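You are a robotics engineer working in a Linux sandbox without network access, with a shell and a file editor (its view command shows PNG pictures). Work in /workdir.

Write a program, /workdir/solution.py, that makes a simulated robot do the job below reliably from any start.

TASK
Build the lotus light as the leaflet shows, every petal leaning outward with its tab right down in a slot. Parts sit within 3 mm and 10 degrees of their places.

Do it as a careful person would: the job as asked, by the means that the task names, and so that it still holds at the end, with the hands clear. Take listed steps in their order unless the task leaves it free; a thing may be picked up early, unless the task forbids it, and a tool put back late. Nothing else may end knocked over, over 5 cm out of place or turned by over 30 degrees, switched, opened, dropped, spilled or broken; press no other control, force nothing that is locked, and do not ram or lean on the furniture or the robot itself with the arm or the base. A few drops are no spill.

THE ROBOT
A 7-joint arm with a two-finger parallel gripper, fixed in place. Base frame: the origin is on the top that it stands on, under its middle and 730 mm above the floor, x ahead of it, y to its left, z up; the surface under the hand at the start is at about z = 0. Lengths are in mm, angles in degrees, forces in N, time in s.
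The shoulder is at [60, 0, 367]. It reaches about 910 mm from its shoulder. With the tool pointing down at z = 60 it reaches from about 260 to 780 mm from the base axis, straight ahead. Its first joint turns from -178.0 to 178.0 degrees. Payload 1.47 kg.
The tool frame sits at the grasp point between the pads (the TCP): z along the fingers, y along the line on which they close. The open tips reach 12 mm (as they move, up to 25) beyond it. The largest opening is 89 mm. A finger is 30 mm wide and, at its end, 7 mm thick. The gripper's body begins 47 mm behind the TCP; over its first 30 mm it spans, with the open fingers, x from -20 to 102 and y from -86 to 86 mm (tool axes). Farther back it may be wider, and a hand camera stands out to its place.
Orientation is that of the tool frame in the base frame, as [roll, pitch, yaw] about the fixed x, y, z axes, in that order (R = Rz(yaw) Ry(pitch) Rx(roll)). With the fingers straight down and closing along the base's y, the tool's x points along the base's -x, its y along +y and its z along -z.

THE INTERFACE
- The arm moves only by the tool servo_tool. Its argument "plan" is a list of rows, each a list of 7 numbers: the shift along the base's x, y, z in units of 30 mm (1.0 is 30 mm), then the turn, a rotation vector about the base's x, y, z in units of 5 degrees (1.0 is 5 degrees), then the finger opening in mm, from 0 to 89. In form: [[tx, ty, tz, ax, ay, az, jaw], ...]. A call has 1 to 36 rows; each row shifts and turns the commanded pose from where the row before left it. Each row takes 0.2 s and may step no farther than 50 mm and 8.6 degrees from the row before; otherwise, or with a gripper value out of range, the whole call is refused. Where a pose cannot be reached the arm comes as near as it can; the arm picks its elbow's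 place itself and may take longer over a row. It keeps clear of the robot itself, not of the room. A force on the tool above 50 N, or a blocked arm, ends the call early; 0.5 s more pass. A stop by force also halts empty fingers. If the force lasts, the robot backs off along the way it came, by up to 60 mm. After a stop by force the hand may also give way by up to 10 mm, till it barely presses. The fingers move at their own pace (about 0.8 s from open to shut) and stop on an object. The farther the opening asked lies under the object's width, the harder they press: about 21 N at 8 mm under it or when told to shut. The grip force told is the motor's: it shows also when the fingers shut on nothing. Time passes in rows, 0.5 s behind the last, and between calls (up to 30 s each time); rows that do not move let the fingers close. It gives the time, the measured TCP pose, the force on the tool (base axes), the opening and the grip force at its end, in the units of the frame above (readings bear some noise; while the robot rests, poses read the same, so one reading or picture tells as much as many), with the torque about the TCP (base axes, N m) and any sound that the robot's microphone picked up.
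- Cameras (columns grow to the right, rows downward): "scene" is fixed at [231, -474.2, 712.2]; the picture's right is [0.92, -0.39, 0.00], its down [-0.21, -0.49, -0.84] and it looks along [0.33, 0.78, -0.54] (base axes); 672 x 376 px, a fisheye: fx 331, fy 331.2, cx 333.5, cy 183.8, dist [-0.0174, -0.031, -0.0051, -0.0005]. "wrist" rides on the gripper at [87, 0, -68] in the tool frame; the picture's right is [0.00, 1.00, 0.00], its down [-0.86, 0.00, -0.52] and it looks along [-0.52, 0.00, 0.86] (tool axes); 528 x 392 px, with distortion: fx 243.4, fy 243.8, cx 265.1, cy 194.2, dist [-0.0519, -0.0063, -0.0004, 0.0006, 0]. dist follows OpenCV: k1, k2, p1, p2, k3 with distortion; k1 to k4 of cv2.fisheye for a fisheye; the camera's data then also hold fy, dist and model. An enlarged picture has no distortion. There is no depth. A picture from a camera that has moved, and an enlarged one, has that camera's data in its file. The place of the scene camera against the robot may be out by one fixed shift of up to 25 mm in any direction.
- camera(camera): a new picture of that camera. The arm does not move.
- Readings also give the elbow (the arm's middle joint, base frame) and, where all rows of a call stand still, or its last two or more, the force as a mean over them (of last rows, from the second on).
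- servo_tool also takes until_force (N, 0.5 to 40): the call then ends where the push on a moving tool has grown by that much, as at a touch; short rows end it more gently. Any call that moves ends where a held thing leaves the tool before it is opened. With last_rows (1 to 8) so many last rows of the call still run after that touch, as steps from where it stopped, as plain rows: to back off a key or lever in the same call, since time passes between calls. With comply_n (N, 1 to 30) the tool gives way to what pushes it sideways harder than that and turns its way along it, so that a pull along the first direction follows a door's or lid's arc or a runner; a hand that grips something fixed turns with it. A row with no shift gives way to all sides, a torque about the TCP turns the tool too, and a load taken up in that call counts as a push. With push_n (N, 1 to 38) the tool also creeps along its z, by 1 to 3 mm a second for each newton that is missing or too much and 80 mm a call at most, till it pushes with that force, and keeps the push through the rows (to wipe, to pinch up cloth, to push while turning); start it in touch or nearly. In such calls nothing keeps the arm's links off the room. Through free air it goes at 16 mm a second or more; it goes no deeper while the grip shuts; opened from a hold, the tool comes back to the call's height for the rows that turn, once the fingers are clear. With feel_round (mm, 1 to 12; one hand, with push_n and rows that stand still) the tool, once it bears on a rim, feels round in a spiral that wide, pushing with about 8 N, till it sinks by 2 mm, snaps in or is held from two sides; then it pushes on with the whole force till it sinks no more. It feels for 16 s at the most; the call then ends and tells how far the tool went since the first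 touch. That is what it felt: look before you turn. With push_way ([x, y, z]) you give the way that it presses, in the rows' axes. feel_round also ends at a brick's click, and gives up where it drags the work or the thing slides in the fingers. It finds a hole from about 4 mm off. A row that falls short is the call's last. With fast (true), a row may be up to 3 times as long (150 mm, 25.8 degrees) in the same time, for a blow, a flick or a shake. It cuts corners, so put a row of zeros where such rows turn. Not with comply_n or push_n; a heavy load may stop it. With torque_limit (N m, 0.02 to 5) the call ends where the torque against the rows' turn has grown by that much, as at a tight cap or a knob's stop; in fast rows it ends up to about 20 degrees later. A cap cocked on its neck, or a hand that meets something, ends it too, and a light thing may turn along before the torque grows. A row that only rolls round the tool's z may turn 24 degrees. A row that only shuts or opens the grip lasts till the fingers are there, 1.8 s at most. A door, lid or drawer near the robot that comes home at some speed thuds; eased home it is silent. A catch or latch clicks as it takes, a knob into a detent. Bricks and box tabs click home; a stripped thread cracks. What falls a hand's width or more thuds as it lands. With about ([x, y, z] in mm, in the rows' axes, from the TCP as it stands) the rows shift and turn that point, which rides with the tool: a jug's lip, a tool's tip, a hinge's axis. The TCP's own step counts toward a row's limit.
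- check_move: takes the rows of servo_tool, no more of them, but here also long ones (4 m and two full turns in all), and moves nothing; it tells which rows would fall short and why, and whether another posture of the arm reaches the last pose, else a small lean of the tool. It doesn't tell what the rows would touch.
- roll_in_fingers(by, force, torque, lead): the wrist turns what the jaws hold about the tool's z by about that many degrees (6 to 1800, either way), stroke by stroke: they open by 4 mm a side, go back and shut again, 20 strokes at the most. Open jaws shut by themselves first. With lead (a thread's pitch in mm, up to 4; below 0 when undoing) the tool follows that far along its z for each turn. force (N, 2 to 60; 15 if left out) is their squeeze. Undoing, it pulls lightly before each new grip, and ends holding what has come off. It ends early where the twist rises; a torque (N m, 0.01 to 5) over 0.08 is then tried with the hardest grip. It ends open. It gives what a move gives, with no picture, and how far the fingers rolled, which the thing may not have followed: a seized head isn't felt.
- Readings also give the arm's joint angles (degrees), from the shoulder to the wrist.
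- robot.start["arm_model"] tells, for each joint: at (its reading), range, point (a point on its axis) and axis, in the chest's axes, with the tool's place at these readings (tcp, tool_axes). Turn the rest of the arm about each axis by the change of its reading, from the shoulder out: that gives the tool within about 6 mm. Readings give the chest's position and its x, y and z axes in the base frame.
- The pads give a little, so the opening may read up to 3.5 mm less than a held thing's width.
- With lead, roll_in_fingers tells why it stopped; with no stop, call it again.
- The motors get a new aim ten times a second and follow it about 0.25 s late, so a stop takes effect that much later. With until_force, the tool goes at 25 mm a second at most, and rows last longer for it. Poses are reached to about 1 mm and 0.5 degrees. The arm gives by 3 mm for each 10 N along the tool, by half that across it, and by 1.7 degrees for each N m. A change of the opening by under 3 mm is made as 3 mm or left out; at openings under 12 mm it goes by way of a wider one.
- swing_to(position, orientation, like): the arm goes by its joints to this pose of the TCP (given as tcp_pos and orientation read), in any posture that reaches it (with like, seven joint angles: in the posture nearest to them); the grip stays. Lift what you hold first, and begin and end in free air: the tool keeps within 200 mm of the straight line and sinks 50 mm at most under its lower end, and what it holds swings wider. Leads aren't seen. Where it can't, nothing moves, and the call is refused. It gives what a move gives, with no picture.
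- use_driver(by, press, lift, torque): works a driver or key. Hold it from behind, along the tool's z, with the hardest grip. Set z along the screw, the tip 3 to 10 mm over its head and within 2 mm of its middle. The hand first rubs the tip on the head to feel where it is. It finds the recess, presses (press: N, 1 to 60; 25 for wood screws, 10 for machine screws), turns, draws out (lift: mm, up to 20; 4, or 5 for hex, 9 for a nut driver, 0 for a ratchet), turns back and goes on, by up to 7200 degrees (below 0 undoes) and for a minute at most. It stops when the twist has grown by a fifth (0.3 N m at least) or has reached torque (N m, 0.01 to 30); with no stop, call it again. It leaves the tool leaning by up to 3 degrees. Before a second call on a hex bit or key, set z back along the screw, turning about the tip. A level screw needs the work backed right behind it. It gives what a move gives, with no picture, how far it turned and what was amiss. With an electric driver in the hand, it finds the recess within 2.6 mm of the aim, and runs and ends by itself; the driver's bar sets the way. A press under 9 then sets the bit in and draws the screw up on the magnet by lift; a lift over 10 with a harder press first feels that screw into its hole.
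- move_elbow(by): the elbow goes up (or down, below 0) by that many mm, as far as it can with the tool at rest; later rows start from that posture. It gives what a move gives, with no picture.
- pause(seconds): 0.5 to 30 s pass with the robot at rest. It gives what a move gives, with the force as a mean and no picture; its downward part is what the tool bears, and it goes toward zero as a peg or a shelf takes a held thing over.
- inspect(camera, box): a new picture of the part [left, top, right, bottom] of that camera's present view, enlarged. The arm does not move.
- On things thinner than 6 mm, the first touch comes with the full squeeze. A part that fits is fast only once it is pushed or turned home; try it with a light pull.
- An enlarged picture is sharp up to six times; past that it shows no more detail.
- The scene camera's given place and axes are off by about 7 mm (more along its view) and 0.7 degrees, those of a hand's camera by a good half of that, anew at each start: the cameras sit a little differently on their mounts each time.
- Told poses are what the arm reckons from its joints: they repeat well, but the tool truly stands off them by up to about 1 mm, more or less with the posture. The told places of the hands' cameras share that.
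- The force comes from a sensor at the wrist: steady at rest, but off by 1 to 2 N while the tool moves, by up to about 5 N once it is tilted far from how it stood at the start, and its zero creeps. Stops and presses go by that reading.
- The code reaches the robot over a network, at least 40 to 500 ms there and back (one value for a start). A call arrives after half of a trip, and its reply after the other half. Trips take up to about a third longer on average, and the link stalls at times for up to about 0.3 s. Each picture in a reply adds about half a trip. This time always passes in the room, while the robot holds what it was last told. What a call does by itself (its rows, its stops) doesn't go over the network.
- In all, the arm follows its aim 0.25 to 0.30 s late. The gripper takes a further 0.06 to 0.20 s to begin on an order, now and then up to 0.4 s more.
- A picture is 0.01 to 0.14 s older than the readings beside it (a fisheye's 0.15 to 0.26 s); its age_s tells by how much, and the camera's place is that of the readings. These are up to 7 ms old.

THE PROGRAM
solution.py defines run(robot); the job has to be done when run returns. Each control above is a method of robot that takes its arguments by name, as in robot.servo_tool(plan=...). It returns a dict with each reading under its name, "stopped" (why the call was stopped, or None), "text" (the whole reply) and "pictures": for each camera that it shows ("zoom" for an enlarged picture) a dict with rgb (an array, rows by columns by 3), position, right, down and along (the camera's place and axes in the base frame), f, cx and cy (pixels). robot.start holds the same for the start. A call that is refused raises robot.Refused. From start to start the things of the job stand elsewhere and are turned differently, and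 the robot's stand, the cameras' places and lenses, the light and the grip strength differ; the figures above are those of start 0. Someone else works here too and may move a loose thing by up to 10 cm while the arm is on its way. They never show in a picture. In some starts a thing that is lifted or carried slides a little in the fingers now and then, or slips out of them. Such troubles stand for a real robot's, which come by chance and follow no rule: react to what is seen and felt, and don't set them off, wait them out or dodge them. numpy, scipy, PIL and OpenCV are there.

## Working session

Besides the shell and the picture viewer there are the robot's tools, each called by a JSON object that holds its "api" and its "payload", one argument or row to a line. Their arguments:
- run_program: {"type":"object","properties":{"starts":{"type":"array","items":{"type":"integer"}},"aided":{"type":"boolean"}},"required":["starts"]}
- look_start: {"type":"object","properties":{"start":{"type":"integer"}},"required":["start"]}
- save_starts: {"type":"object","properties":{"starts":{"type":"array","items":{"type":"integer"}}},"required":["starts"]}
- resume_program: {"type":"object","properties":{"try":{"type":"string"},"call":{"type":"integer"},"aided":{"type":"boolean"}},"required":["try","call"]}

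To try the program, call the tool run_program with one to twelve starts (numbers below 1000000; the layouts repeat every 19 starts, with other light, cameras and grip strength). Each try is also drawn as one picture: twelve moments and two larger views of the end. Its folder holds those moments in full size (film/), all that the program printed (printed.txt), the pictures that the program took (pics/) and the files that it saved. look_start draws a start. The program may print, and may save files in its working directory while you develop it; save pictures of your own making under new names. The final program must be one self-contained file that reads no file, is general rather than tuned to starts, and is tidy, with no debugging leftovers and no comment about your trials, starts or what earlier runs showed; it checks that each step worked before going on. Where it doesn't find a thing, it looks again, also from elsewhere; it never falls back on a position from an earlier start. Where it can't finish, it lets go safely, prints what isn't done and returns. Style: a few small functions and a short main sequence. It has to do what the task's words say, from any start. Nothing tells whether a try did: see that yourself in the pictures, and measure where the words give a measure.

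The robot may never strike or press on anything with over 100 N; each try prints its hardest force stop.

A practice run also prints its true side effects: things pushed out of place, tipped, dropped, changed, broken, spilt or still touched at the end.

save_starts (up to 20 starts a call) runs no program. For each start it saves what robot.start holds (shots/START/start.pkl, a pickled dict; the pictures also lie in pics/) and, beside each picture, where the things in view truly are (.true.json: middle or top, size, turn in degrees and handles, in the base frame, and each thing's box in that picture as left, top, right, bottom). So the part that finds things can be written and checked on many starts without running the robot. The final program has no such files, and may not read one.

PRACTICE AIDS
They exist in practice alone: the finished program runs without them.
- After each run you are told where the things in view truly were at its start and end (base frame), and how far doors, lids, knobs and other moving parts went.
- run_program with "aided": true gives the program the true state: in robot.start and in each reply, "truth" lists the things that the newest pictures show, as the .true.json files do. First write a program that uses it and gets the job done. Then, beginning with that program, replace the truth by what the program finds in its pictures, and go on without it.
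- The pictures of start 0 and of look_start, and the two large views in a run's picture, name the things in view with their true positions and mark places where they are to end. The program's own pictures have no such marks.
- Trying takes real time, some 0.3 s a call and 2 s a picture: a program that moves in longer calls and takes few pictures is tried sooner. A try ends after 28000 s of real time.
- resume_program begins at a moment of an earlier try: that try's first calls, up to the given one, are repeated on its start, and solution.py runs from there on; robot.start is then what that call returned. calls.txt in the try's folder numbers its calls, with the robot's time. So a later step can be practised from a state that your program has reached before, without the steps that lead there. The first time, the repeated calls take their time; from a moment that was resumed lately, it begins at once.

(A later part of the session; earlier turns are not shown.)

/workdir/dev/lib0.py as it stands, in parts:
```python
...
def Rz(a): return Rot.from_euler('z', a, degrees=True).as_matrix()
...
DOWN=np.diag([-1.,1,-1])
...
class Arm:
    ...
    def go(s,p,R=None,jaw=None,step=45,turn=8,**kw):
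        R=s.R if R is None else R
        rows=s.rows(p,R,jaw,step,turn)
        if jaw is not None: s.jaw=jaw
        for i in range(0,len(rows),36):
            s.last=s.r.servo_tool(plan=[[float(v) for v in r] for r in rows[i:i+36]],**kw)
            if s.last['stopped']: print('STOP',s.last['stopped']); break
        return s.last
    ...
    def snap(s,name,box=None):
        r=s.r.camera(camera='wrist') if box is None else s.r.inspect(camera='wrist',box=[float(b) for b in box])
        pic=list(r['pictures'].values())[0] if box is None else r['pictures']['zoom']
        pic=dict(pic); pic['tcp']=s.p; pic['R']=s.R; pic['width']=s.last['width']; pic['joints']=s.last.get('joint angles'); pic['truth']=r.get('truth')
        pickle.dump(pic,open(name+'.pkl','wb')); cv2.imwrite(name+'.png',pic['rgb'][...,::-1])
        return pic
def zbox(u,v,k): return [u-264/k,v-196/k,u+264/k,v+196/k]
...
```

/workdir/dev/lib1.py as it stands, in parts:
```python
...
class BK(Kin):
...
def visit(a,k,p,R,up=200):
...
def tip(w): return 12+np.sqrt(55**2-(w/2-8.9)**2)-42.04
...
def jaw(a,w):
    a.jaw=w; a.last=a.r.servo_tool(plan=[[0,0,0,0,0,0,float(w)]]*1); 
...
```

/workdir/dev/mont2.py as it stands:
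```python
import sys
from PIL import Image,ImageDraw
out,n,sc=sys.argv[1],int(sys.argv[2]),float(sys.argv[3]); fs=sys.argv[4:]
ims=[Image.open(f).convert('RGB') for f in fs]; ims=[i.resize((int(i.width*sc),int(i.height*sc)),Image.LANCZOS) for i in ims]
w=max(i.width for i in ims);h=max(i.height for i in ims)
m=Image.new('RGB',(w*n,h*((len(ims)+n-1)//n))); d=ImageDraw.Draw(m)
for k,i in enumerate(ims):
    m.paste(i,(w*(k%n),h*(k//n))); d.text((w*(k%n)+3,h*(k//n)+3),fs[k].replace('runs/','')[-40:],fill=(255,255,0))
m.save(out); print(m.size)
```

```bash
cd /workdir; head -32 runs/009_start9/printed.txt | cut -c1-150; cd runs/009_start9;  python ../../dev/mont2.py /tmp/m1.png 4 .75 o?[ab].png
```

```text
[0, 0, -2.4] [0.2 0.  0.2] [179.9, 0.1, -108.1] [-11.2, -8.1, -32.8, 169.3, -14.1, 18.2, 77.8]
[0.2, 0, -2.4] [-0.2  0.1 -0.1] [179.9, 0.1, -108.1] [-10.8, -7.2, -33.0, 169.2, -13.3, 17.4, 77.2]
[0.2, 0, -2.4] [-0.   0.   0.1] [179.9, 0.1, -108.1] [-10.3, -6.4, -33.2, 169.2, -12.3, 16.6, 76.6]
[0, 0.3, -2.4] [-0.8  0.4 -0.1] [179.9, 0.1, -108.1] [-9.9, -5.7, -33.3, 169.4, -11.6, 15.8, 76.2]
[0, -0.2, -1.2] [-0.7  0.8 -0.4] [179.9, 0.1, -108.1] [-9.6, -5.2, -33.5, 169.4, -10.9, 15.4, 75.7]
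[-0.3, 0, -1.2] [-0.3  0.5 -0.2] [179.9, 0.1, -108.1] [-9.3, -4.9, -33.5, 169.4, -10.4, 15.0, 75.3]
[0, 0, -1.2] [-0.2  0.6 -0. ] [179.9, 0.1, -108.1] [-9.1, -4.5, -33.6, 169.4, -9.8, 14.7, 75.0]
[0, 0, -4] [-0.3  0.5 -0. ] [179.9, 0.0, -108.1] [-8.1, -3.0, -33.9, 169.3, -7.3, 13.4, 73.2]
[0.2, 0.2, -4] [-0.2  0.4 -0.3] [179.9, 0.0, -108.1] [-6.9, -1.4, -34.0, 169.3, -3.8, 12.0, 70.9]
[0, 0, 4] [-0.5  0.6  0.1] [179.9, 0.1, -108.1] [-8.0, -3.1, -34.0, 169.4, -7.3, 13.4, 73.2]
[0, 0, -4] [-0.2  0.3 -0. ] [179.9, 0.0, -108.1] [-6.9, -1.5, -34.1, 169.3, -4.0, 12.1, 71.0]
[2, 0, 0] [-0.2  0.7 -0.3] [179.9, 0.1, -108.1] [-6.6, -1.2, -33.8, 169.0, -3.2, 12.2, 70.8]
[-2, 0, 0] [ 0.2  0.8 -0.3] [179.9, 0.1, -108.1] [-6.8, -1.4, -34.0, 169.3, -3.8, 12.1, 71.0]
[0, 2, 0] [-0.4 -0.2 -0.2] [179.9, 0.1, -108.1] [-6.9, -1.6, -33.9, 169.5, -4.3, 12.0, 71.5]
[0, -2, 0] [ 0.4  0.9 -0.1] [179.9, 0.1, -108.1] [-6.8, -1.5, -33.9, 169.3, -3.9, 12.1, 71.1]
[0, 0, -0.3] [0.3 0.9 0.2] [179.9, 0.1, -108.1] [-6.8, -1.5, -33.9, 169.3, -3.9, 12.1, 71.1]
[0, 0, -0.3] [0.3 0.9 0.5] [179.9, 0.1, -108.1] [-6.8, -1.5, -33.9, 169.3, -3.9, 12.1, 71.1]
[0, 0, -0.3] [-0.6  0.6 -0.3] [179.9, 0.1, -108.1] [-6.7, -1.1, -34.0, 169.3, -3.1, 11.7, 70.4]
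[0, 0, -0.3] [-0.6  0.6 -0. ] [179.9, 0.1, -108.1] [-6.7, -1.1, -34.0, 169.3, -3.1, 11.7, 70.4]
[0, 0, -0.3] [-0.6  0.6  0.3] [179.9, 0.0, -108.1] [-6.7, -1.1, -34.0, 169.3, -3.1, 11.7, 70.4]
[0, 0, -0.3] [-0.4  0.3 -0.4] [179.9, 0.0, -108.1] [-6.5, -0.7, -33.9, 169.3, -2.1, 11.4, 69.7]
[0, 0, -0.3] [-0.5  0.3 -0.1] [179.9, 0.0, -108.1] [-6.5, -0.8, -34.0, 169.3, -2.1, 11.4, 69.7]
[0, 0, -0.3] [-0.5  0.3  0.2] [179.9, 0.0, -108.1] [-6.5, -0.7, -34.0, 169.3, -2.1, 11.4, 69.7]
[0.3, 0, 0] [-0.2  1.  -0.1] [179.9, 0.1, -108.1] [-6.4, -0.7, -33.8, 169.3, -1.9, 11.4, 69.7]
[0.3, 0, 0] [-0.5  1.  -0. ] [179.9, 0.1, -108.1] [-6.4, -0.7, -33.8, 169.3, -1.9, 11.4, 69.7]
[0.3, 0, 0] [-0.3  0.  -0.1] [179.9, 0.1, -108.1] [-6.3, -0.5, -33.8, 169.1, -1.4, 11.5, 69.3]
[0.3, 0, 0] [-0.6  0.  -0.1] [179.9, 0.1, -108.1] [-6.3, -0.5, -33.8, 169.1, -1.4, 11.5, 69.3]
[0.3, 0, 0] [ 0.1  0.8 -0.1] [179.9, 0.1, -108.1] [-6.2, -0.4, -33.7, 169.0, -1.2, 11.5, 69.4]
[0.3, 0, 0] [-0.2  0.7 -0. ] [179.9, 0.1, -108.1] [-6.2, -0.4, -33.7, 169.0, -1.2, 11.5, 69.4]
[0, 0.3, 0] [-0.2  0.4 -0. ] [179.9, 0.1, -108.1] [-6.2, -0.4, -33.7, 169.0, -1.2, 11.5, 69.4]
[0, 0.3, 0] [-0.2  0.1 -0. ] [179.9, 0.1, -108.1] [-6.2, -0.4, -33.7, 169.0, -1.2, 11.5, 69.4]
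[0, 0.3, 0] [-0.2 -0.2 -0. ] [179.9, 0.1, -108.1] [-6.2, -0.4, -33.7, 169.0, -1.2, 11.5, 69.4]
(1584, 1176)
```

View /tmp/m1.png

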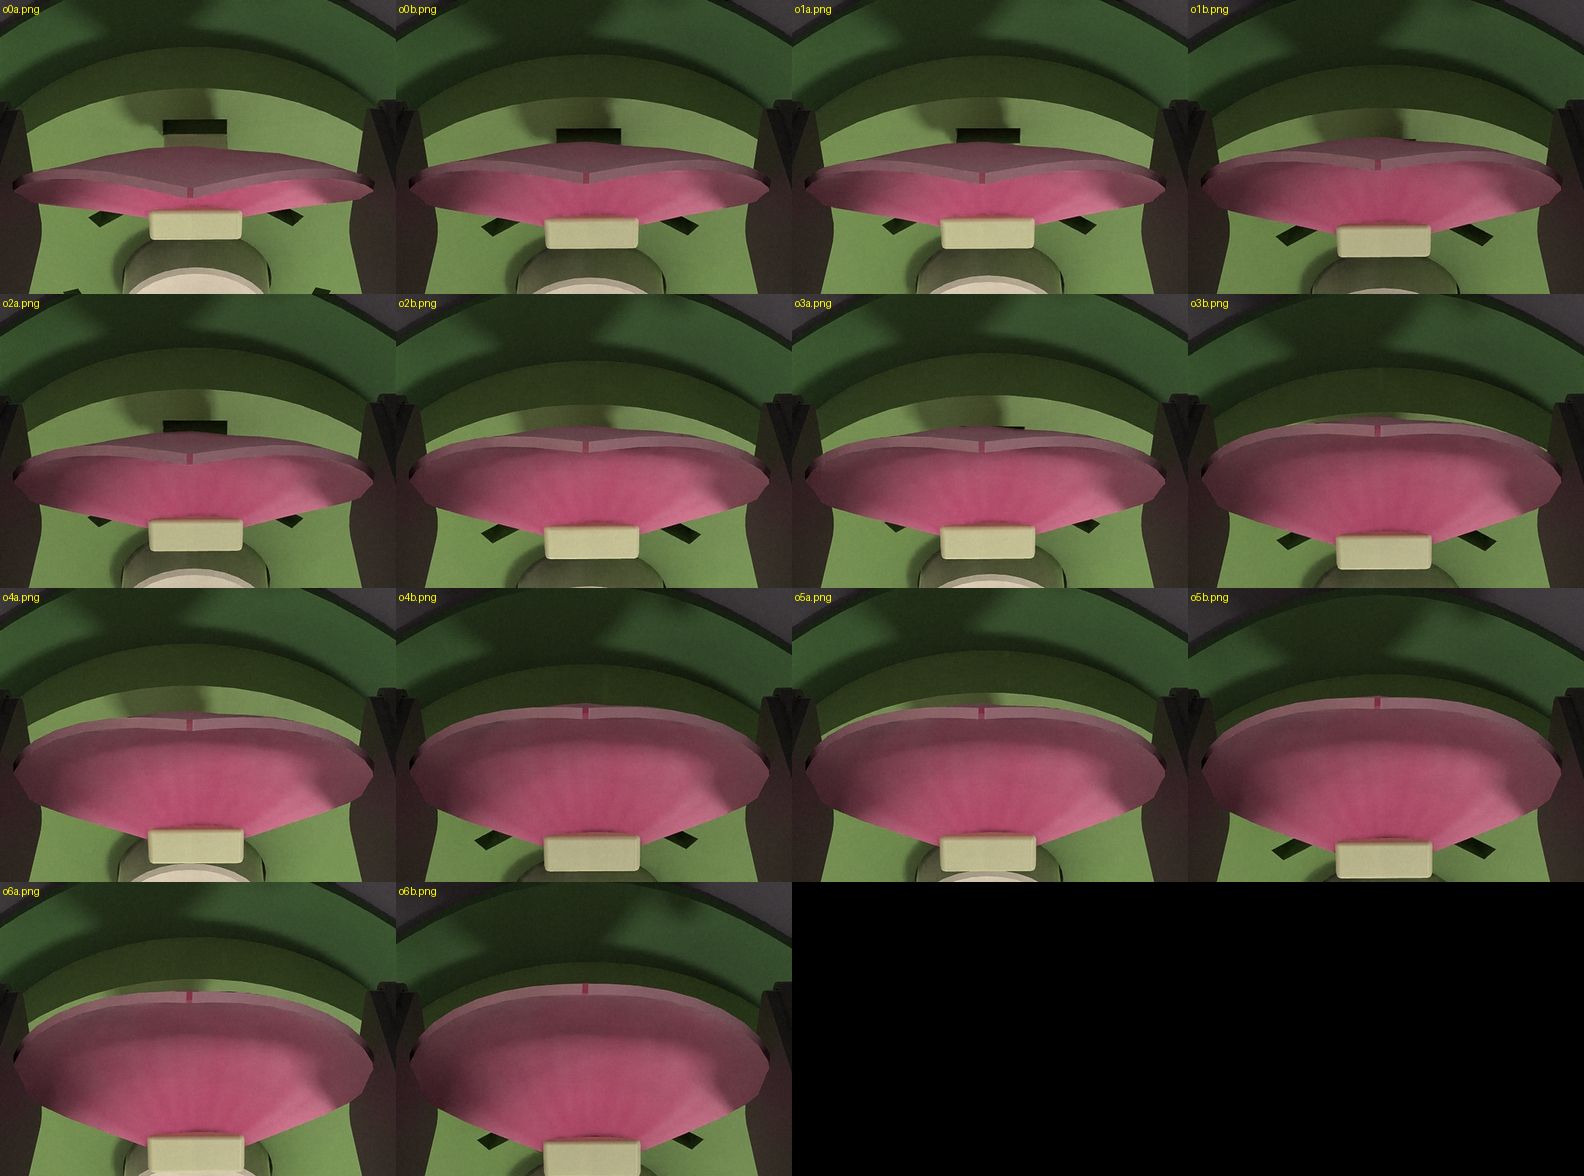

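```bash
cd /workdir; cat > dev/exp1.py <<'EOF'
def rel(a,d,n=1,**kw):
    a.last=a.r.servo_tool(plan=[[*[float(v)/30/n for v in d],0,0,0,float(a.jaw)]]*n,**kw)
def s2(a,t): l=a.last; print('  ',t,'z',a.p[2],'F',l['force'],'w',l['width'],l['finger_force'],l['stopped'] or '')
def run(robot):
    a=Arm(robot); k=BK(robot.start); off=np.array([-.6,-.3,0])
    for i,(x,y,sq,yaw) in enumerate([(359.3,160,10,90),(269.3,160,5,90),(404.3,270,10,-90),(314.3,270,16,-90),(224.3,270,7,-90),(359.3,-329.9,10,-90),(269.3,-329.9,5,-90),(404.3,-429.9,16,-90),(314.3,-429.9,10,90),(224.3,-429.9,42,-90)]):
        pink=y>0; w=56.4 if pink else 42.3; g=np.array([0,-22.7,26.5]) if pink else np.array([0,-9,29]); o=np.array([x,y,22.5])+off; R=Rz(yaw)@DOWN
        p=o+g+[0,0,tip(w)-8]; jaw(a,w+10); visit(a,k,p+[0,0,60],R,150); a.go(p,R); print(i,sq,(a.p-p).round(1))
        jaw(a,w-sq); s2(a,'grip'); a.last=robot.pause(seconds=1); s2(a,'wait')
        for j in range(3): rel(a,[0,0,6],2); s2(a,'up')
        a.snap(f'g{i}',zbox(265,240,2.5))
        rel(a,[0,0,100],3); s2(a,'up'); a.go(a.p,Rz(30)@R);s2(a,'turn'); a.go(a.p,R); a.go(p+[0,0,20],R); a.go(p+[0,0,16],R);s2(a,'back'); a.snap(f'h{i}',zbox(265,240,2.5))
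        rel(a,[0,0,-16],7,until_force=2); s2(a,f'in {(a.p-p).round(1)}'); jaw(a,w+10); a.go(a.p+[0,0,60])
EOF
cat dev/lib0.py dev/lib1.py dev/exp1.py > solution.py
```

```text
(no output)
```

{"api": "run_program", "payload": {
  "starts": [9]
}}

```text
start 9: the program ran to its end; ended at 296 s after 199 calls; force stops 0; side effects: none; picture: runs/010_start9/film.png
truly, at the start (base frame, mm): electric tea light middle [440.0, -120.0, 25.0], turned -164.0 degrees; pink lotus petal middle [224.0, 247.0, 40.0], turned -90.0 degrees; pink lotus petal middle [314.0, 247.0, 40.0], turned -90.0 degrees; pink lotus petal middle [404.0, 247.0, 40.0], turned -90.0 degrees; pink lotus petal middle [269.0, 137.0, 40.0], turned -90.0 degrees; pink lotus petal middle [359.0, 137.0, 40.0], turned -90.0 degrees; white lotus petal middle [224.0, -440.0, 45.0], turned -90.0 degrees; white lotus petal middle [314.0, -440.0, 45.0], turned -90.0 degrees; white lotus petal middle [404.0, -440.0, 45.0], turned -90.0 degrees; white lotus petal middle [269.0, -340.0, 45.0], turned -90.0 degrees; white lotus petal middle [359.0, -340.0, 45.0], turned -90.0 degrees; lotus base middle [289.0, -100.0, 16.0], turned -90.0 degrees; lotus project board middle [324.0, -100.0, 11.0], turned -90.0 degrees; lotus leaflet middle [589.0, -100.0, 133.0], turned -90.0 degrees
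truly, at the end (base frame, mm): electric tea light middle [440.0, -120.0, 25.0], turned -164.0 degrees; pink lotus petal middle [224.0, 247.0, 40.0], turned -90.0 degrees; pink lotus petal middle [314.0, 247.0, 40.0], turned -90.0 degrees; pink lotus petal middle [404.0, 247.0, 40.0], turned -90.0 degrees; pink lotus petal middle [269.0, 137.0, 40.0], turned -90.0 degrees; pink lotus petal middle [359.0, 137.0, 44.0], turned -90.0 degrees; white lotus petal middle [224.0, -440.0, 45.0], turned -90.0 degrees; white lotus petal middle [314.0, -440.0, 45.0], turned -90.0 degrees; white lotus petal middle [404.0, -440.0, 45.0], turned -90.0 degrees; white lotus petal middle [269.0, -340.0, 45.0], turned -90.0 degrees; white lotus petal middle [359.0, -340.0, 45.0], turned -90.0 degrees; lotus base middle [289.0, -100.0, 16.0], turned -90.0 degrees; lotus project board middle [324.0, -100.0, 11.0], turned -90.0 degrees
3, -0.4, -1.6] w 41.6 15.3 stopped in row 7: the force on the tool changed by as much as was asked; the commanded pose now lies on the row's line, as far along as the tool got
swing 207.3 [ -52.5   29.9    0.6  107.1   -0.4   43.  -141.7] [-0.6  0.2  0.6 -0.3 -0.5  0.4  0.2] [-0.1 -0.4  0.2]
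  down [-0.6  2.5  0.7  0.6 -0.8 -3.4  0.5] [-0.1 -0.1 -0.2] []
7 16 [-0.1  0.4  0.4]
   grip z 68.2 F [-0.1, 0.2, 2.4] w 29.1 9.0 
   wait z 68.2 F [0.1, 0.1, 2.5] w 29.1 9.2 
   up z 72.5 F [0.4, -0.6, -0.5] w 29.1 9.1 
   up z 78.8 F [0.4, -0.2, -0.3] w 29.1 8.5 
   up z 85.2 F [0.4, 0.1, -0.4] w 29.1 8.7 
   up z 184.8 F [0.0, -0.7, -0.3] w 29.1 8.8 
   turn z 184.9 F [0.6, -0.4, -0.6] w 29.1 9.1 
   back z 83.1 F [0.0, -0.4, 0.0] w 29.1 8.9 
   in [0.  0.1 1.1] z 68.2 F [0.6, -0.5, -0.4] w 29.1 8.9 stopped in row 7: the force on the tool changed by as much as was asked; the commanded pose now lies on the row's line, as far along as the tool got
swing 239.8 [-59.6  22.1  -0.4 119.8   0.3  38.1  29.8] [ 1.4 -0.  -1.4  0.   0.8  0.1 -0.5] [0.2 0.4 0.4]
  down [ 1.4  3.  -1.5  0.   1.1 -3.  -0.8] [-0.1 -0.9  0.4] []
8 10 [-0.4  1.1 -0.8]
   grip z 67.4 F [0.7, -0.2, 1.7] w 34.0 3.6 
   wait z 67.3 F [0.6, 0.0, 2.7] w 34.0 3.9 
   up z 71.8 F [0.3, 0.7, -0.5] w 34.0 3.3 
   up z 78.3 F [0.1, -0.1, -0.3] w 34.0 3.2 
   up z 84.4 F [0.4, -0.3, -0.5] w 34.0 3.3 
   up z 184.4 F [0.0, -0.5, -0.2] w 34.0 3.7 
   turn z 184.2 F [0.3, -0.2, -0.3] w 34.0 3.5 
   back z 83.1 F [0.2, 0.0, -0.1] w 34.0 3.6 
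   in [-1.   0.1  2.5] z 69.6 F [0.2, 0.1, 1.1] w 34.0 6.0 stopped in row 7: the force on the tool changed by as much as was asked; the commanded pose now lies on the row's line, as far along as the tool got
swing 271.3 [ -70.9   16.4    1.4  128.6   -0.7   34.9 -159.1] [-0.1 -0.   0.2  0.2 -0.5 -0.1  0.6] [ 0.3  0.5 -0.3]
  down [-0.5  3.3  0.3  0.1  0.1 -3.2 -0.2] [-0.  -0.7  0.3] []
9 42 [-0.7 -0.4 -0.2]
   grip z 68.2 F [0.0, 0.4, 2.4] w 24.4 26.3 
   wait z 68.2 F [0.0, 0.3, 2.5] w 24.4 25.3 
   up z 73.0 F [0.6, -0.5, -0.7] w 24.0 26.0 
   up z 79.0 F [0.3, -0.3, -0.1] w 24.0 24.9 
   up z 84.9 F [0.2, 0.3, 0.0] w 24.0 25.3 
   up z 184.6 F [0.1, -0.8, -0.7] w 24.0 25.5 
   turn z 185.2 F [0.5, -0.8, -0.6] w 24.0 25.6 
   back z 84.0 F [0.7, -0.2, 0.1] w 24.0 25.6 
   in [-0.5  0.   1. ] z 68.1 F [0.4, 0.6, 0.5] w 24.0 25.2 stopped in row 7: the force on the tool changed by as much as was asked; the commanded pose now lies on the row's line, as far along as the tool got
```

```bash
cd /workdir; grep -v swing runs/010_start9/printed.txt | grep -v '  down' | cut -c1-100; cd runs/010_start9;  python ../../dev/mont2.py /tmp/m1.png 5 .6 g?.png h?.png
```

```text
  1.146e+02] [-1.8 -0.   2.1  0.1 -0.3  0.   0.2] [-0.5 -0.2  0.1]
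0 10 [ 0.7 -0.1  0.2]
   grip z 63.6 F [-0.2, -1.2, 3.1] w 47.6 3.3 
   wait z 62.7 F [0.4, -0.6, 2.0] w 55.5 28.2 
   up z 68.0 F [0.0, 0.2, -0.3] w 55.5 27.9 
   up z 74.2 F [0.3, 0.3, 0.2] w 55.5 28.1 
   up z 80.0 F [0.0, 0.0, -0.4] w 55.5 27.7 
   up z 180.5 F [-0.2, -0.3, -0.9] w 55.5 27.7 
   turn z 179.7 F [0.4, -0.1, -0.2] w 55.5 28.3 
   back z 78.2 F [0.1, -0.3, -0.3] w 55.5 27.4 
   in [ 0.4  0.  12.7] z 75.2 F [0.3, 0.0, -0.4] w 55.5 28.1 stopped in row 3: the force on the tool
  1.232e+02] [-0.5 -0.2  0.6  0.3  0.5 -0.3 -0.4] [-0.2 -0.2 -0.5]
1 5 [-0.6 -0.3 -0.6]
   grip z 62.3 F [0.5, -1.2, 1.8] w 52.0 2.0 
   wait z 62.0 F [0.4, -0.6, 1.2] w 52.0 1.6 
   up z 68.4 F [0.3, 0.2, -0.3] w 51.6 1.1 
   up z 74.8 F [0.3, 0.3, -0.6] w 51.6 1.0 
   up z 80.4 F [0.4, 0.1, -0.6] w 51.6 1.2 
   up z 179.8 F [-0.2, -0.1, -0.4] w 51.6 1.6 
   turn z 179.5 F [-0.2, -0.2, 0.3] w 51.6 1.0 
   back z 78.2 F [-0.3, 0.3, -0.5] w 51.6 0.7 
   in [1.1 0.6 0.1] z 62.6 F [0.5, -0.2, 0.4] w 51.6 1.2 
2 10 [-1.1  0.2  0.4]
   grip z 63.7 F [0.1, -1.2, 2.5] w 48.0 3.4 
   wait z 63.4 F [0.3, -1.7, 2.4] w 48.0 3.0 
   up z 68.3 F [-0.3, -0.2, 0.2] w 47.6 2.0 
   up z 74.8 F [-0.2, -0.1, -0.8] w 47.6 2.7 
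   up z 80.7 F [0.3, -0.3, -0.3] w 47.6 2.0 
   up z 180.3 F [0.0, -0.3, 0.3] w 47.6 2.8 
   turn z 180.4 F [0.4, -0.1, -0.3] w 47.6 2.4 
   back z 78.2 F [0.3, 0.3, -0.1] w 47.6 2.5 
   in [ 0.4 -0.6  0.7] z 63.2 F [0.3, 0.1, -0.3] w 48.0 2.8 stopped in row 7: the force on the tool 
3 16 [-0.2  0.4 -0.3]
   grip z 63.7 F [-0.1, -2.1, 4.3] w 43.2 6.3 
   wait z 63.6 F [0.2, -3.0, 5.3] w 42.4 6.3 
   up z 67.7 F [-0.4, -0.8, -0.6] w 42.4 5.9 
   up z 73.9 F [0.4, 0.1, -0.4] w 42.4 5.5 
   up z 79.2 F [0.4, -0.5, -0.3] w 42.4 5.0 
   up z 180.0 F [0.1, -0.1, -0.5] w 42.4 5.6 
   turn z 180.0 F [0.3, -0.3, -0.6] w 42.4 5.8 
   back z 78.0 F [0.1, -0.3, 0.1] w 42.4 5.3 
   in [ 0.7 -0.4  1.2] z 63.7 F [0.1, -0.4, 0.5] w 42.4 5.7 stopped in row 7: the force on the tool 
 -3.350e+01] [-1.1 -0.   1.5  0.1  0.1 -0.1  0.4] [-0.7  0.1  0.2]
4 7 [0.8 0.8 0.2]
   grip z 63.4 F [-0.9, 0.8, 2.2] w 51.1 8.5 
   wait z 62.8 F [-0.2, -1.5, 1.8] w 55.5 17.9 
   up z 68.3 F [0.3, -0.2, -0.2] w 55.5 17.9 
   up z 74.7 F [0.5, -0.3, -0.1] w 55.5 17.7 
   up z 80.4 F [0.5, 0.1, -0.2] w 55.5 17.3 
   up z 180.0 F [0.5, -0.4, -0.7] w 56.0 18.3 
   turn z 180.8 F [0.0, -0.4, -0.2] w 56.0 18.1 
   back z 78.3 F [0.5, -0.5, -0.1] w 56.0 18.1 
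   in [0.3 0.3 2.2] z 64.7 F [0.5, 0.1, -0.2] w 56.0 18.5 stopped in row 7: the force on the tool ch
5 10 [ 0.2  0.7 -0.3]
   grip z 67.5 F [0.5, 0.2, -0.1] w 34.4 5.0 stopped in row 1: the held thing left the tool; the com
   wait z 67.4 F [0.4, 0.1, -0.1] w 34.0 4.0 
   up z 73.4 F [0.2, -0.2, -0.3] w 34.0 3.8 
   up z 79.8 F [0.4, 0.0, 0.0] w 34.0 3.8 
   up z 85.3 F [0.3, -0.4, -0.5] w 34.0 3.9 
   up z 184.7 F [0.3, -0.1, 0.1] w 34.0 4.1 
   turn z 185.5 F [0.4, -0.2, 0.0] w 34.0 3.6 
   back z 82.5 F [0.5, -0.3, -0.1] w 34.0 3.6 
   in [0.4 0.5 2.1] z 69.2 F [0.7, -0.3, -1.0] w 39.2 16.3 stopped in row 7: the force on the tool c
6 5 [0.  0.4 0.7]
   grip z 67.2 F [2.0, 0.9, 0.0] w 40.0 11.4 
   wait z 67.1 F [2.4, 1.2, 0.2] w 41.2 14.2 
   up z 73.5 F [0.2, -0.3, -0.6] w 41.6 14.9 
   up z 79.4 F [0.5, -0.5, -0.2] w 41.6 14.9 
   up z 85.3 F [0.1, 0.2, 0.0] w 41.6 14.9 
   up z 185.0 F [0.2, -0.3, -0.2] w 41.6 15.3 
   turn z 185.6 F [0.0, -0.3, -0.1] w 41.6 15.4 
   back z 82.9 F [0.6, -0.7, 0.2] w 41.6 14.7 
   in [0.1 0.7 2.6] z 69.7 F [0.3, -0.4, -1.6] w 41.6 15.3 stopped in row 7: the force on the tool c
7 16 [-0.1  0.4  0.4]
   grip z 68.2 F [-0.1, 0.2, 2.4] w 29.1 9.0 
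   wait z 68.2 F [0.1, 0.1, 2.5] w 29.1 9.2 
   up z 72.5 F [0.4, -0.6, -0.5] w 29.1 9.1 
   up z 78.8 F [0.4, -0.2, -0.3] w 29.1 8.5 
   up z 85.2 F [0.4, 0.1, -0.4] w 29.1 8.7 
   up z 184.8 F [0.0, -0.7, -0.3] w 29.1 8.8 
   turn z 184.9 F [0.6, -0.4, -0.6] w 29.1 9.1 
   back z 83.1 F [0.0, -0.4, 0.0] w 29.1 8.9 
   in [0.  0.1 1.1] z 68.2 F [0.6, -0.5, -0.4] w 29.1 8.9 stopped in row 7: the force on the tool ch
8 10 [-0.4  1.1 -0.8]
   grip z 67.4 F [0.7, -0.2, 1.7] w 34.0 3.6 
   wait z 67.3 F [0.6, 0.0, 2.7] w 34.0 3.9 
   up z 71.8 F [0.3, 0.7, -0.5] w 34.0 3.3 
   up z 78.3 F [0.1, -0.1, -0.3] w 34.0 3.2 
   up z 84.4 F [0.4, -0.3, -0.5] w 34.0 3.3 
   up z 184.4 F [0.0, -0.5, -0.2] w 34.0 3.7 
   turn z 184.2 F [0.3, -0.2, -0.3] w 34.0 3.5 
   back z 83.1 F [0.2, 0.0, -0.1] w 34.0 3.6 
   in [-1.   0.1  2.5] z 69.6 F [0.2, 0.1, 1.1] w 34.0 6.0 stopped in row 7: the force on the tool c
9 42 [-0.7 -0.4 -0.2]
   grip z 68.2 F [0.0, 0.4, 2.4] w 24.4 26.3 
   wait z 68.2 F [0.0, 0.3, 2.5] w 24.4 25.3 
   up z 73.0 F [0.6, -0.5, -0.7] w 24.0 26.0 
   up z 79.0 F [0.3, -0.3, -0.1] w 24.0 24.9 
   up z 84.9 F [0.2, 0.3, 0.0] w 24.0 25.3 
   up z 184.6 F [0.1, -0.8, -0.7] w 24.0 25.5 
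   turn z 185.2 F [0.5, -0.8, -0.6] w 24.0 25.6 
   back z 84.0 F [0.7, -0.2, 0.1] w 24.0 25.6 
   in [-0.5  0.   1. ] z 68.1 F [0.4, 0.6, 0.5] w 24.0 25.2 stopped in row 7: the force on the tool 
(1580, 940)
```

View /tmp/m1.png

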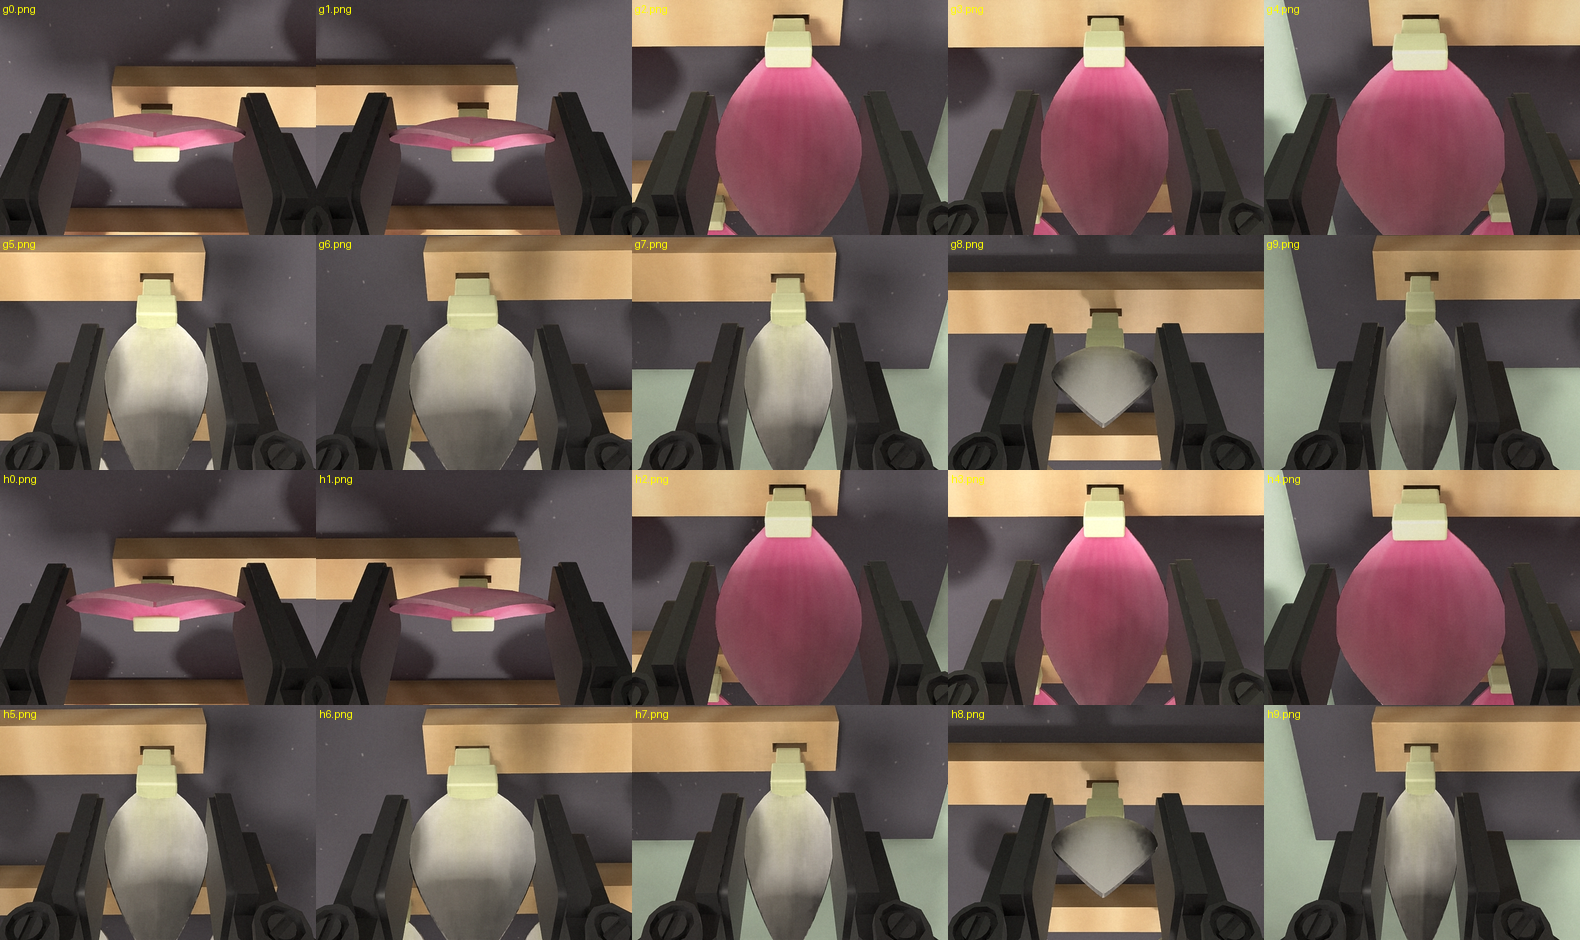

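```bash
cd /workdir; cat > dev/exp1.py <<'EOF'
def rows(a,ds,**kw):
    a.last=a.r.servo_tool(plan=[[*[float(v)/30 for v in d[:3]],*[float(v)/5 for v in (list(d[3:])+[0,0,0])[:3]],float(a.jaw)] for d in ds],**kw)
def run(robot):
    np.set_printoptions(precision=2,suppress=True,linewidth=200)
    a=Arm(robot); k=BK(robot.start); rng=np.random.default_rng(0)
    for P,yaw in (([300,-140,130],-72),([480,-40,130],20)):
        R=Rz(yaw)@DOWN; visit(a,k,P,R,100); p0=np.array(P,float); cmd=np.zeros(3); print(a.last['joint angles'])
        def do(ds,**kw):
            rows(a,ds,**kw); cmd[:]+=np.sum([d[:3] for d in ds],0); return a.p-p0-cmd
        print('same vertical'); 
        for i in range(6): print(do([[0,0,6],[0,0,0],[0,0,-3],[0,0,-3]]),a.last['orientation'],end='  ')
        print('\nslanted')
        for i in range(6): print(do([[0,3,6],[0,0,0],[0,-1.5,-3],[0,-1.5,-3]]),a.last['orientation'],end='  ')
        print('\nslanted + offsets')
        for i in range(8): o=rng.normal(0,.4,2); print(do([[o[0],3+o[1],6],[0,0,0],[0,-1.5,-3],[0,-1.5,-3]]),end='  ')
        print('\nslanted + turn')
        for i in range(8): o=rng.normal(0,.4,2); print(do([[o[0],3+o[1],6,.7,0,2],[0,0,0],[0,-1.5,-3,-.35,0,-1],[0,-1.5,-3,-.35,0,-1]]),end='  ')
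        print('\ndescent')
        for i in range(10): print(do([[0,0,-2.4]]),end='  ')
        print('\ndescent slow')
        for i in range(10): print(do([[0,0,-2.4]],until_force=20),end='  ')
        print('\ny')
        for i in range(6): print(do([[0,2.4,0]]),end='  ')
        for i in range(6): print(do([[0,-2.4,0]]),end='  ')
        print('\nrest')
        for i in range(4): a.last=robot.pause(seconds=1); print(a.p-p0-cmd,end='  ')
        print('\npush')
        for i in range(6): print(do([[0,.2,0]],comply_n=20),end='  ')
        print()
EOF
cat dev/lib0.py dev/lib1.py dev/exp1.py > solution.py
```

```text
(no output)
```

{"api": "run_program", "payload": {
  "starts": [9]
}}

```text
start 9: the program ran to its end; ended at 212 s after 143 calls; force stops 0; side effects: none; picture: runs/011_start9/film.png
truly, at the start (base frame, mm): electric tea light middle [440.0, -120.0, 25.0], turned -164.0 degrees; pink lotus petal middle [224.0, 247.0, 40.0], turned -90.0 degrees; pink lotus petal middle [314.0, 247.0, 40.0], turned -90.0 degrees; pink lotus petal middle [404.0, 247.0, 40.0], turned -90.0 degrees; pink lotus petal middle [269.0, 137.0, 40.0], turned -90.0 degrees; pink lotus petal middle [359.0, 137.0, 40.0], turned -90.0 degrees; white lotus petal middle [224.0, -440.0, 45.0], turned -90.0 degrees; white lotus petal middle [314.0, -440.0, 45.0], turned -90.0 degrees; white lotus petal middle [404.0, -440.0, 45.0], turned -90.0 degrees; white lotus petal middle [269.0, -340.0, 45.0], turned -90.0 degrees; white lotus petal middle [359.0, -340.0, 45.0], turned -90.0 degrees; lotus base middle [289.0, -100.0, 16.0], turned -90.0 degrees; lotus project board middle [324.0, -100.0, 11.0], turned -90.0 degrees; lotus leaflet middle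 [589.0, -100.0, 133.0], turned -90.0 degrees
truly, at the end (base frame, mm): electric tea light middle [440.0, -120.0, 25.0], turned -164.0 degrees; pink lotus petal middle [224.0, 247.0, 40.0], turned -90.0 degrees; pink lotus petal middle [314.0, 247.0, 40.0], turned -90.0 degrees; pink lotus petal middle [404.0, 247.0, 40.0], turned -90.0 degrees; pink lotus petal middle [269.0, 137.0, 40.0], turned -90.0 degrees; pink lotus petal middle [359.0, 137.0, 40.0], turned -90.0 degrees; white lotus petal middle [224.0, -440.0, 45.0], turned -90.0 degrees; white lotus petal middle [314.0, -440.0, 45.0], turned -90.0 degrees; white lotus petal middle [269.0, -340.0, 45.0], turned -90.0 degrees; white lotus petal middle [359.0, -340.0, 45.0], turned -90.0 degrees; lotus leaflet middle [589.0, -100.0, 133.0], turned -90.0 degrees; lotus project board middle [324.0, -100.0, 11.0], turned -90.0 degrees; lotus base middle [289.0, -100.0, 16.0], turned -90.0 degrees
 ]  [-0.26 -0.49  0.1 ]  [ 0.14 -0.49  0.2 ]  [-0.06 -0.49  0.2 ]  [ 0.14 -0.79  0.3 ]  
y
[ 0.04 -0.29  0.1 ]  [-0.06  0.01  0.3 ]  [-0.16 -0.39  0.2 ]  [-0.06 -0.09  0.1 ]  [-0.36  0.11  0.4 ]  [-0.36 -0.19  0.2 ]  [-0.26 -0.19  0.1 ]  [ 0.24  0.01 -0.  ]  [ 0.34 -0.29 -0.  ]  [ 0.44 -0.19 -0.1 ]  [ 0.34 -0.59 -0.3 ]  [ 0.44 -0.09 -0.3 ]  
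rest
[ 0.34  0.01 -0.3 ]  [ 0.34  0.01 -0.3 ]  [ 0.34  0.01 -0.3 ]  [ 0.34  0.01 -0.3 ]  
push
[ 0.34 -0.19 -0.3 ]  [ 0.34 -0.39 -0.3 ]  [ 0.14 -0.09 -0.4 ]  [ 0.24 -0.19 -0.3 ]  [ 0.24 -0.39 -0.3 ]  [ 0.24 -0.59 -0.3 ]  
swing 113.2 [ -4.   12.6  -1.4 139.1   0.7  28.3 154.1] [ 2.8  0.1 -2.7 -0.1  1.1  0.1 -0.8] [ 0.   0.  -0.1]
[-1.2, 12.7, -4.1, 139.0, 1.8, 28.4, 153.3]
same vertical
[-0.1 -0.1 -0.5] [-180.0, -0.1, -160.0]  [ 0.3 -0.2  0. ] [-180.0, 0.0, -160.0]  [-0.3 -0.3  0. ] [-180.0, -0.1, -160.0]  [ 0.  -0.3  0.1] [-180.0, -0.1, -160.0]  [ 0.  -0.4  0.3] [-180.0, -0.1, -160.0]  [ 0.3 -0.1 -0.2] [-180.0, -0.1, -160.0]  
slanted
[ 0.3  0.  -0.2] [-180.0, -0.1, -160.0]  [0.2 0.1 0.1] [-180.0, 0.0, -160.0]  [0.4 0.3 0.2] [-180.0, 0.0, -160.0]  [0.1 0.4 0.2] [-180.0, -0.1, -160.0]  [ 0.1  0.2 -0.1] [-180.0, -0.1, -160.0]  [ 0.3 -0.1 -0.1] [-180.0, -0.1, -160.0]  
slanted + offsets
[ 0.06 -0.52  0.  ]  [-0.32 -0.36 -0.6 ]  [ 0.24 -0.01  0.  ]  [ 0.43 -0.1  -0.2 ]  [ 0.13 -0.51 -0.1 ]  [ 0.29 -0.12 -0.1 ]  [-0.01  0.2  -0.1 ]  [ 0.1  -0.08 -0.1 ]  
slanted + turn
[-0.32  0.09 -0.3 ]  [-0.16  0.08 -0.1 ]  [-0.36  0.51  0.2 ]  [ 0.26  0.56 -0.1 ]  [-0.22  0.28  0.2 ]  [-0.64 -0.36  0.  ]  [-0.77 -0.29 -0.1 ]  [-0.16  1.01  0.1 ]  
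descent
[-0.26  0.31 -0.1 ]  [0.14 0.01 0.  ]  [ 0.14 -0.39  0.2 ]  [-0.16 -0.59  0.3 ]  [-0.06  0.41  0.3 ]  [0.04 0.01 0.1 ]  [-0.16  0.11  0.3 ]  [0.44 0.11 0.1 ]  [ 0.14  0.31 -0.1 ]  [0.14 0.21 0.4 ]  
descent slow
[0.34 0.11 0.2 ]  [-0.36  0.31  0.1 ]  [-0.16  0.31 -0.  ]  [-0.56  0.21  0.3 ]  [-0.16  0.21  0.5 ]  [-0.56  0.21  0.3 ]  [-0.06  0.11  0.1 ]  [-0.06  0.31  0.4 ]  [ 0.04  0.11 -0.6 ]  [-0.16  0.21 -0.1 ]  
y
[-0.36  0.11 -0.1 ]  [-0.26 -0.09 -0.  ]  [-0.46 -0.39 -0.  ]  [ 0.04  0.01 -0.1 ]  [-0.06  0.01 -0.  ]  [-0.06 -0.29 -0.2 ]  [ 0.04 -0.09 -0.  ]  [ 0.04 -0.09 -0.2 ]  [-0.56 -0.59 -0.2 ]  [-0.16 -0.29 -0.4 ]  [-0.06 -0.09 -0.4 ]  [ 0.14  0.11 -0.5 ]  
rest
[ 0.14  0.21 -0.5 ]  [ 0.14  0.21 -0.5 ]  [ 0.14  0.21 -0.5 ]  [ 0.14  0.21 -0.5 ]  
push
[ 0.14  0.01 -0.5 ]  [ 0.14 -0.19 -0.5 ]  [ 0.14 -0.39 -0.5 ]  [ 0.14 -0.59 -0.5 ]  [-0.76  0.11 -0.6 ]  [-0.76 -0.09 -0.6 ]
```

```bash
cd /workdir; cat runs/011_start9/printed.txt | head -22
```

```text
swing 6.2 [ -30.   -10.    -0.3  167.8   -0.1   22.2 -138.2] [ 1.3  0.2 -1.5 -0.2 -0.9  0.2  0.7] [-0.1 -0.3 -0.2]
[-28.7, -9.8, -1.8, 167.6, -1.0, 22.4, -137.5]
same vertical
[ 0.2 -0.5 -0.2] [-179.8, -0.1, 107.8]  [-0.2 -0.1  0. ] [-179.8, -0.1, 107.8]  [-0.3  0.  -0.2] [-179.8, -0.1, 107.8]  [-0.4  0.  -0.4] [-179.8, -0.1, 107.8]  [-0.1 -0.3  0.2] [-179.8, -0.1, 107.8]  [-0.1 -0.3 -0.1] [-179.8, -0.1, 107.8]  
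slanted
[-0.1  0.4  0.1] [-179.8, -0.1, 107.8]  [ 0.2 -0.5  0.5] [-179.8, -0.1, 107.8]  [0.  0.1 0.1] [-179.8, -0.1, 107.8]  [ 0.2 -0.4 -0.2] [-179.8, -0.1, 107.8]  [0.4 0.  0.1] [-179.9, -0.1, 107.8]  [ 0.   0.1 -0.2] [-179.8, -0.1, 107.8]  
slanted + offsets
[ 0.15 -0.45  0.  ]  [-0.41  0.01 -0.4 ]  [ 0.11 -0.23 -0.3 ]  [0.19 0.09 0.3 ]  [ 0.07  0.59 -0.2 ]  [ 0.52 -0.22 -0.2 ]  [ 0.15  0.16 -0.1 ]  [-0.15 -0.54  0.2 ]  
slanted + turn
[-0.14  0.68 -0.4 ]  [ 0.2   0.57 -0.5 ]  [-0.05  0.22 -0.4 ]  [ 0.22 -0.02 -0.2 ]  [0.25 0.34 0.3 ]  [ 0.85 -0.19  0.  ]  [0.14 0.22 0.  ]  [-0.26 -0.19 -0.3 ]  
descent
[-0.16 -0.09 -0.1 ]  [-0.36 -0.09  0.1 ]  [ 0.14 -0.39  0.3 ]  [ 0.14 -0.39 -0.1 ]  [ 0.14 -0.29 -0.2 ]  [ 0.04 -0.39  0.3 ]  [-0.06 -0.09 -0.1 ]  [ 0.14 -0.49  0.3 ]  [ 0.14 -0.39 -0.1 ]  [ 0.04 -0.59  0.2 ]  
descent slow
[ 0.54 -0.59  0.1 ]  [ 0.14 -0.39  0.2 ]  [ 0.14 -0.59  0.3 ]  [ 0.24 -0.59  0.3 ]  [ 0.24 -0.59  0.3 ]  [ 0.24 -0.79  0.2 ]  [-0.26 -0.49  0.1 ]  [ 0.14 -0.49  0.2 ]  [-0.06 -0.49  0.2 ]  [ 0.14 -0.79  0.3 ]  
y
[ 0.04 -0.29  0.1 ]  [-0.06  0.01  0.3 ]  [-0.16 -0.39  0.2 ]  [-0.06 -0.09  0.1 ]  [-0.36  0.11  0.4 ]  [-0.36 -0.19  0.2 ]  [-0.26 -0.19  0.1 ]  [ 0.24  0.01 -0.  ]  [ 0.34 -0.29 -0.  ]  [ 0.44 -0.19 -0.1 ]  [ 0.34 -0.59 -0.3 ]  [ 0.44 -0.09 -0.3 ]  
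rest
[ 0.34  0.01 -0.3 ]  [ 0.34  0.01 -0.3 ]  [ 0.34  0.01 -0.3 ]  [ 0.34  0.01 -0.3 ]  
push
[ 0.34 -0.19 -0.3 ]  [ 0.34 -0.39 -0.3 ]  [ 0.14 -0.09 -0.4 ]  [ 0.24 -0.19 -0.3 ]  [ 0.24 -0.39 -0.3 ]  [ 0.24 -0.59 -0.3 ]  
swing 113.2 [ -4.   12.6  -1.4 139.1   0.7  28.3 154.1] [ 2.8  0.1 -2.7 -0.1  1.1  0.1 -0.8] [ 0.   0.  -0.1]
[-1.2, 12.7, -4.1, 139.0, 1.8, 28.4, 153.3]
```

```bash
cd /workdir; sed -n '1,16p' runs/010_start9/calls.txt; cat > dev/exp1.py <<'EOF'
def s2(a,t): l=a.last; print('  ',t,'z',a.p[2],'F',l['force'],'w',l['width'],l['finger_force'],l['stopped'] or '')
def run(robot):
    a=Arm(robot); s2(a,'start')
    for i,w in enumerate((46,42,38,50,53,56,44,40,46)):
        jaw(a,w); s2(a,w); a.last=robot.pause(seconds=1); s2(a,'wait'); a.snap(f'g{i}',zbox(265,240,2.5))
EOF
cat dev/lib0.py dev/lib1.py dev/exp1.py > solution.py
```

```text
1 1.3 s servo_tool
2 4.0 s swing_to
3 5.1 s servo_tool
4 6.4 s servo_tool
5 8.0 s servo_tool
6 9.9 s pause
7 11.2 s servo_tool
8 12.5 s servo_tool
9 13.8 s servo_tool
10 14.2 s inspect
11 15.9 s servo_tool
12 17.7 s servo_tool
13 19.4 s servo_tool
14 20.9 s servo_tool
15 22.0 s servo_tool
16 22.4 s inspect
```

{"api": "resume_program", "payload": {
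  "try": "010_start9",
  "call": 11
}}

```text
start 9: the program ran to its end; ended at 51 s after 27 calls; force stops 0; side effects: none; picture: runs/012_start9/film.png
truly, at the start (base frame, mm): electric tea light middle [440.0, -120.0, 25.0], turned -164.0 degrees; pink lotus petal middle [224.0, 247.0, 40.0], turned -90.0 degrees; pink lotus petal middle [314.0, 247.0, 40.0], turned -90.0 degrees; pink lotus petal middle [404.0, 247.0, 40.0], turned -90.0 degrees; pink lotus petal middle [269.0, 137.0, 40.0], turned -90.0 degrees; pink lotus petal middle [359.0, 137.0, 40.0], turned -90.0 degrees; white lotus petal middle [224.0, -440.0, 45.0], turned -90.0 degrees; white lotus petal middle [314.0, -440.0, 45.0], turned -90.0 degrees; white lotus petal middle [404.0, -440.0, 45.0], turned -90.0 degrees; white lotus petal middle [269.0, -340.0, 45.0], turned -90.0 degrees; white lotus petal middle [359.0, -340.0, 45.0], turned -90.0 degrees; lotus base middle [289.0, -100.0, 16.0], turned -90.0 degrees; lotus project board middle [324.0, -100.0, 11.0], turned -90.0 degrees; lotus leaflet middle [589.0, -100.0, 133.0], turned -90.0 degrees
truly, at the end (base frame, mm): electric tea light middle [440.0, -120.0, 25.0], turned -164.0 degrees; pink lotus petal middle [224.0, 247.0, 40.0], turned -90.0 degrees; pink lotus petal middle [314.0, 247.0, 40.0], turned -90.0 degrees; pink lotus petal middle [404.0, 247.0, 40.0], turned -90.0 degrees; pink lotus petal middle [269.0, 137.0, 40.0], turned -90.0 degrees; pink lotus petal middle [361.0, 92.0, 10.0], turned -81.0 degrees; white lotus petal middle [404.0, -440.0, 45.0], turned -90.0 degrees; white lotus petal middle [359.0, -340.0, 45.0], turned -90.0 degrees; lotus project board middle [324.0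, -100.0, 11.0], turned -90.0 degrees; lotus base middle [289.0, -100.0, 16.0], turned -90.0 degrees; lotus leaflet middle [589.0, -100.0, 133.0], turned -90.0 degrees
   start z 180.5 F [-0.2, -0.3, -0.9] w 55.5 28.1 
   46 z 180.1 F [-0.2, -0.1, -1.0] w 55.5 28.6 
   wait z 180.1 F [-0.3, 0.0, -1.0] w 55.5 28.1 
   42 z 180.1 F [-0.3, -0.2, -0.9] w 55.5 28.2 
   wait z 180.1 F [-0.5, 0.1, -0.7] w 55.5 27.9 
   38 z 180.1 F [-0.4, -0.1, -0.7] w 55.5 28.5 
   wait z 180.1 F [-0.1, -0.1, -1.0] w 55.5 27.9 
   50 z 180.1 F [-0.4, -0.3, -0.9] w 55.5 17.7 
   wait z 180.1 F [-0.2, -0.3, -0.8] w 55.5 17.5 
   53 z 180.1 F [-0.2, 0.1, -0.8] w 56.0 6.9 
   wait z 180.1 F [-0.3, 0.1, -0.9] w 56.0 7.6 
   56 z 180.0 F [-0.4, 0.1, -1.0] w 56.0 0.0 
   wait z 180.0 F [-0.1, 0.0, -0.8] w 56.0 0.0 
   44 z 180.0 F [0.0, -0.3, -0.7] w 44.0 0.0 
   wait z 180.0 F [-0.2, -0.3, -0.8] w 44.0 0.0 
   40 z 180.0 F [-0.2, -0.1, -0.9] w 40.0 0.1 
   wait z 180.0 F [-0.2, -0.2, -1.0] w 40.0 0.0 
   46 z 180.0 F [-0.1, 0.0, -0.7] w 46.0 0.1 
   wait z 180.0 F [-0.1, 0.0, -0.8] w 46.0 0.0
```

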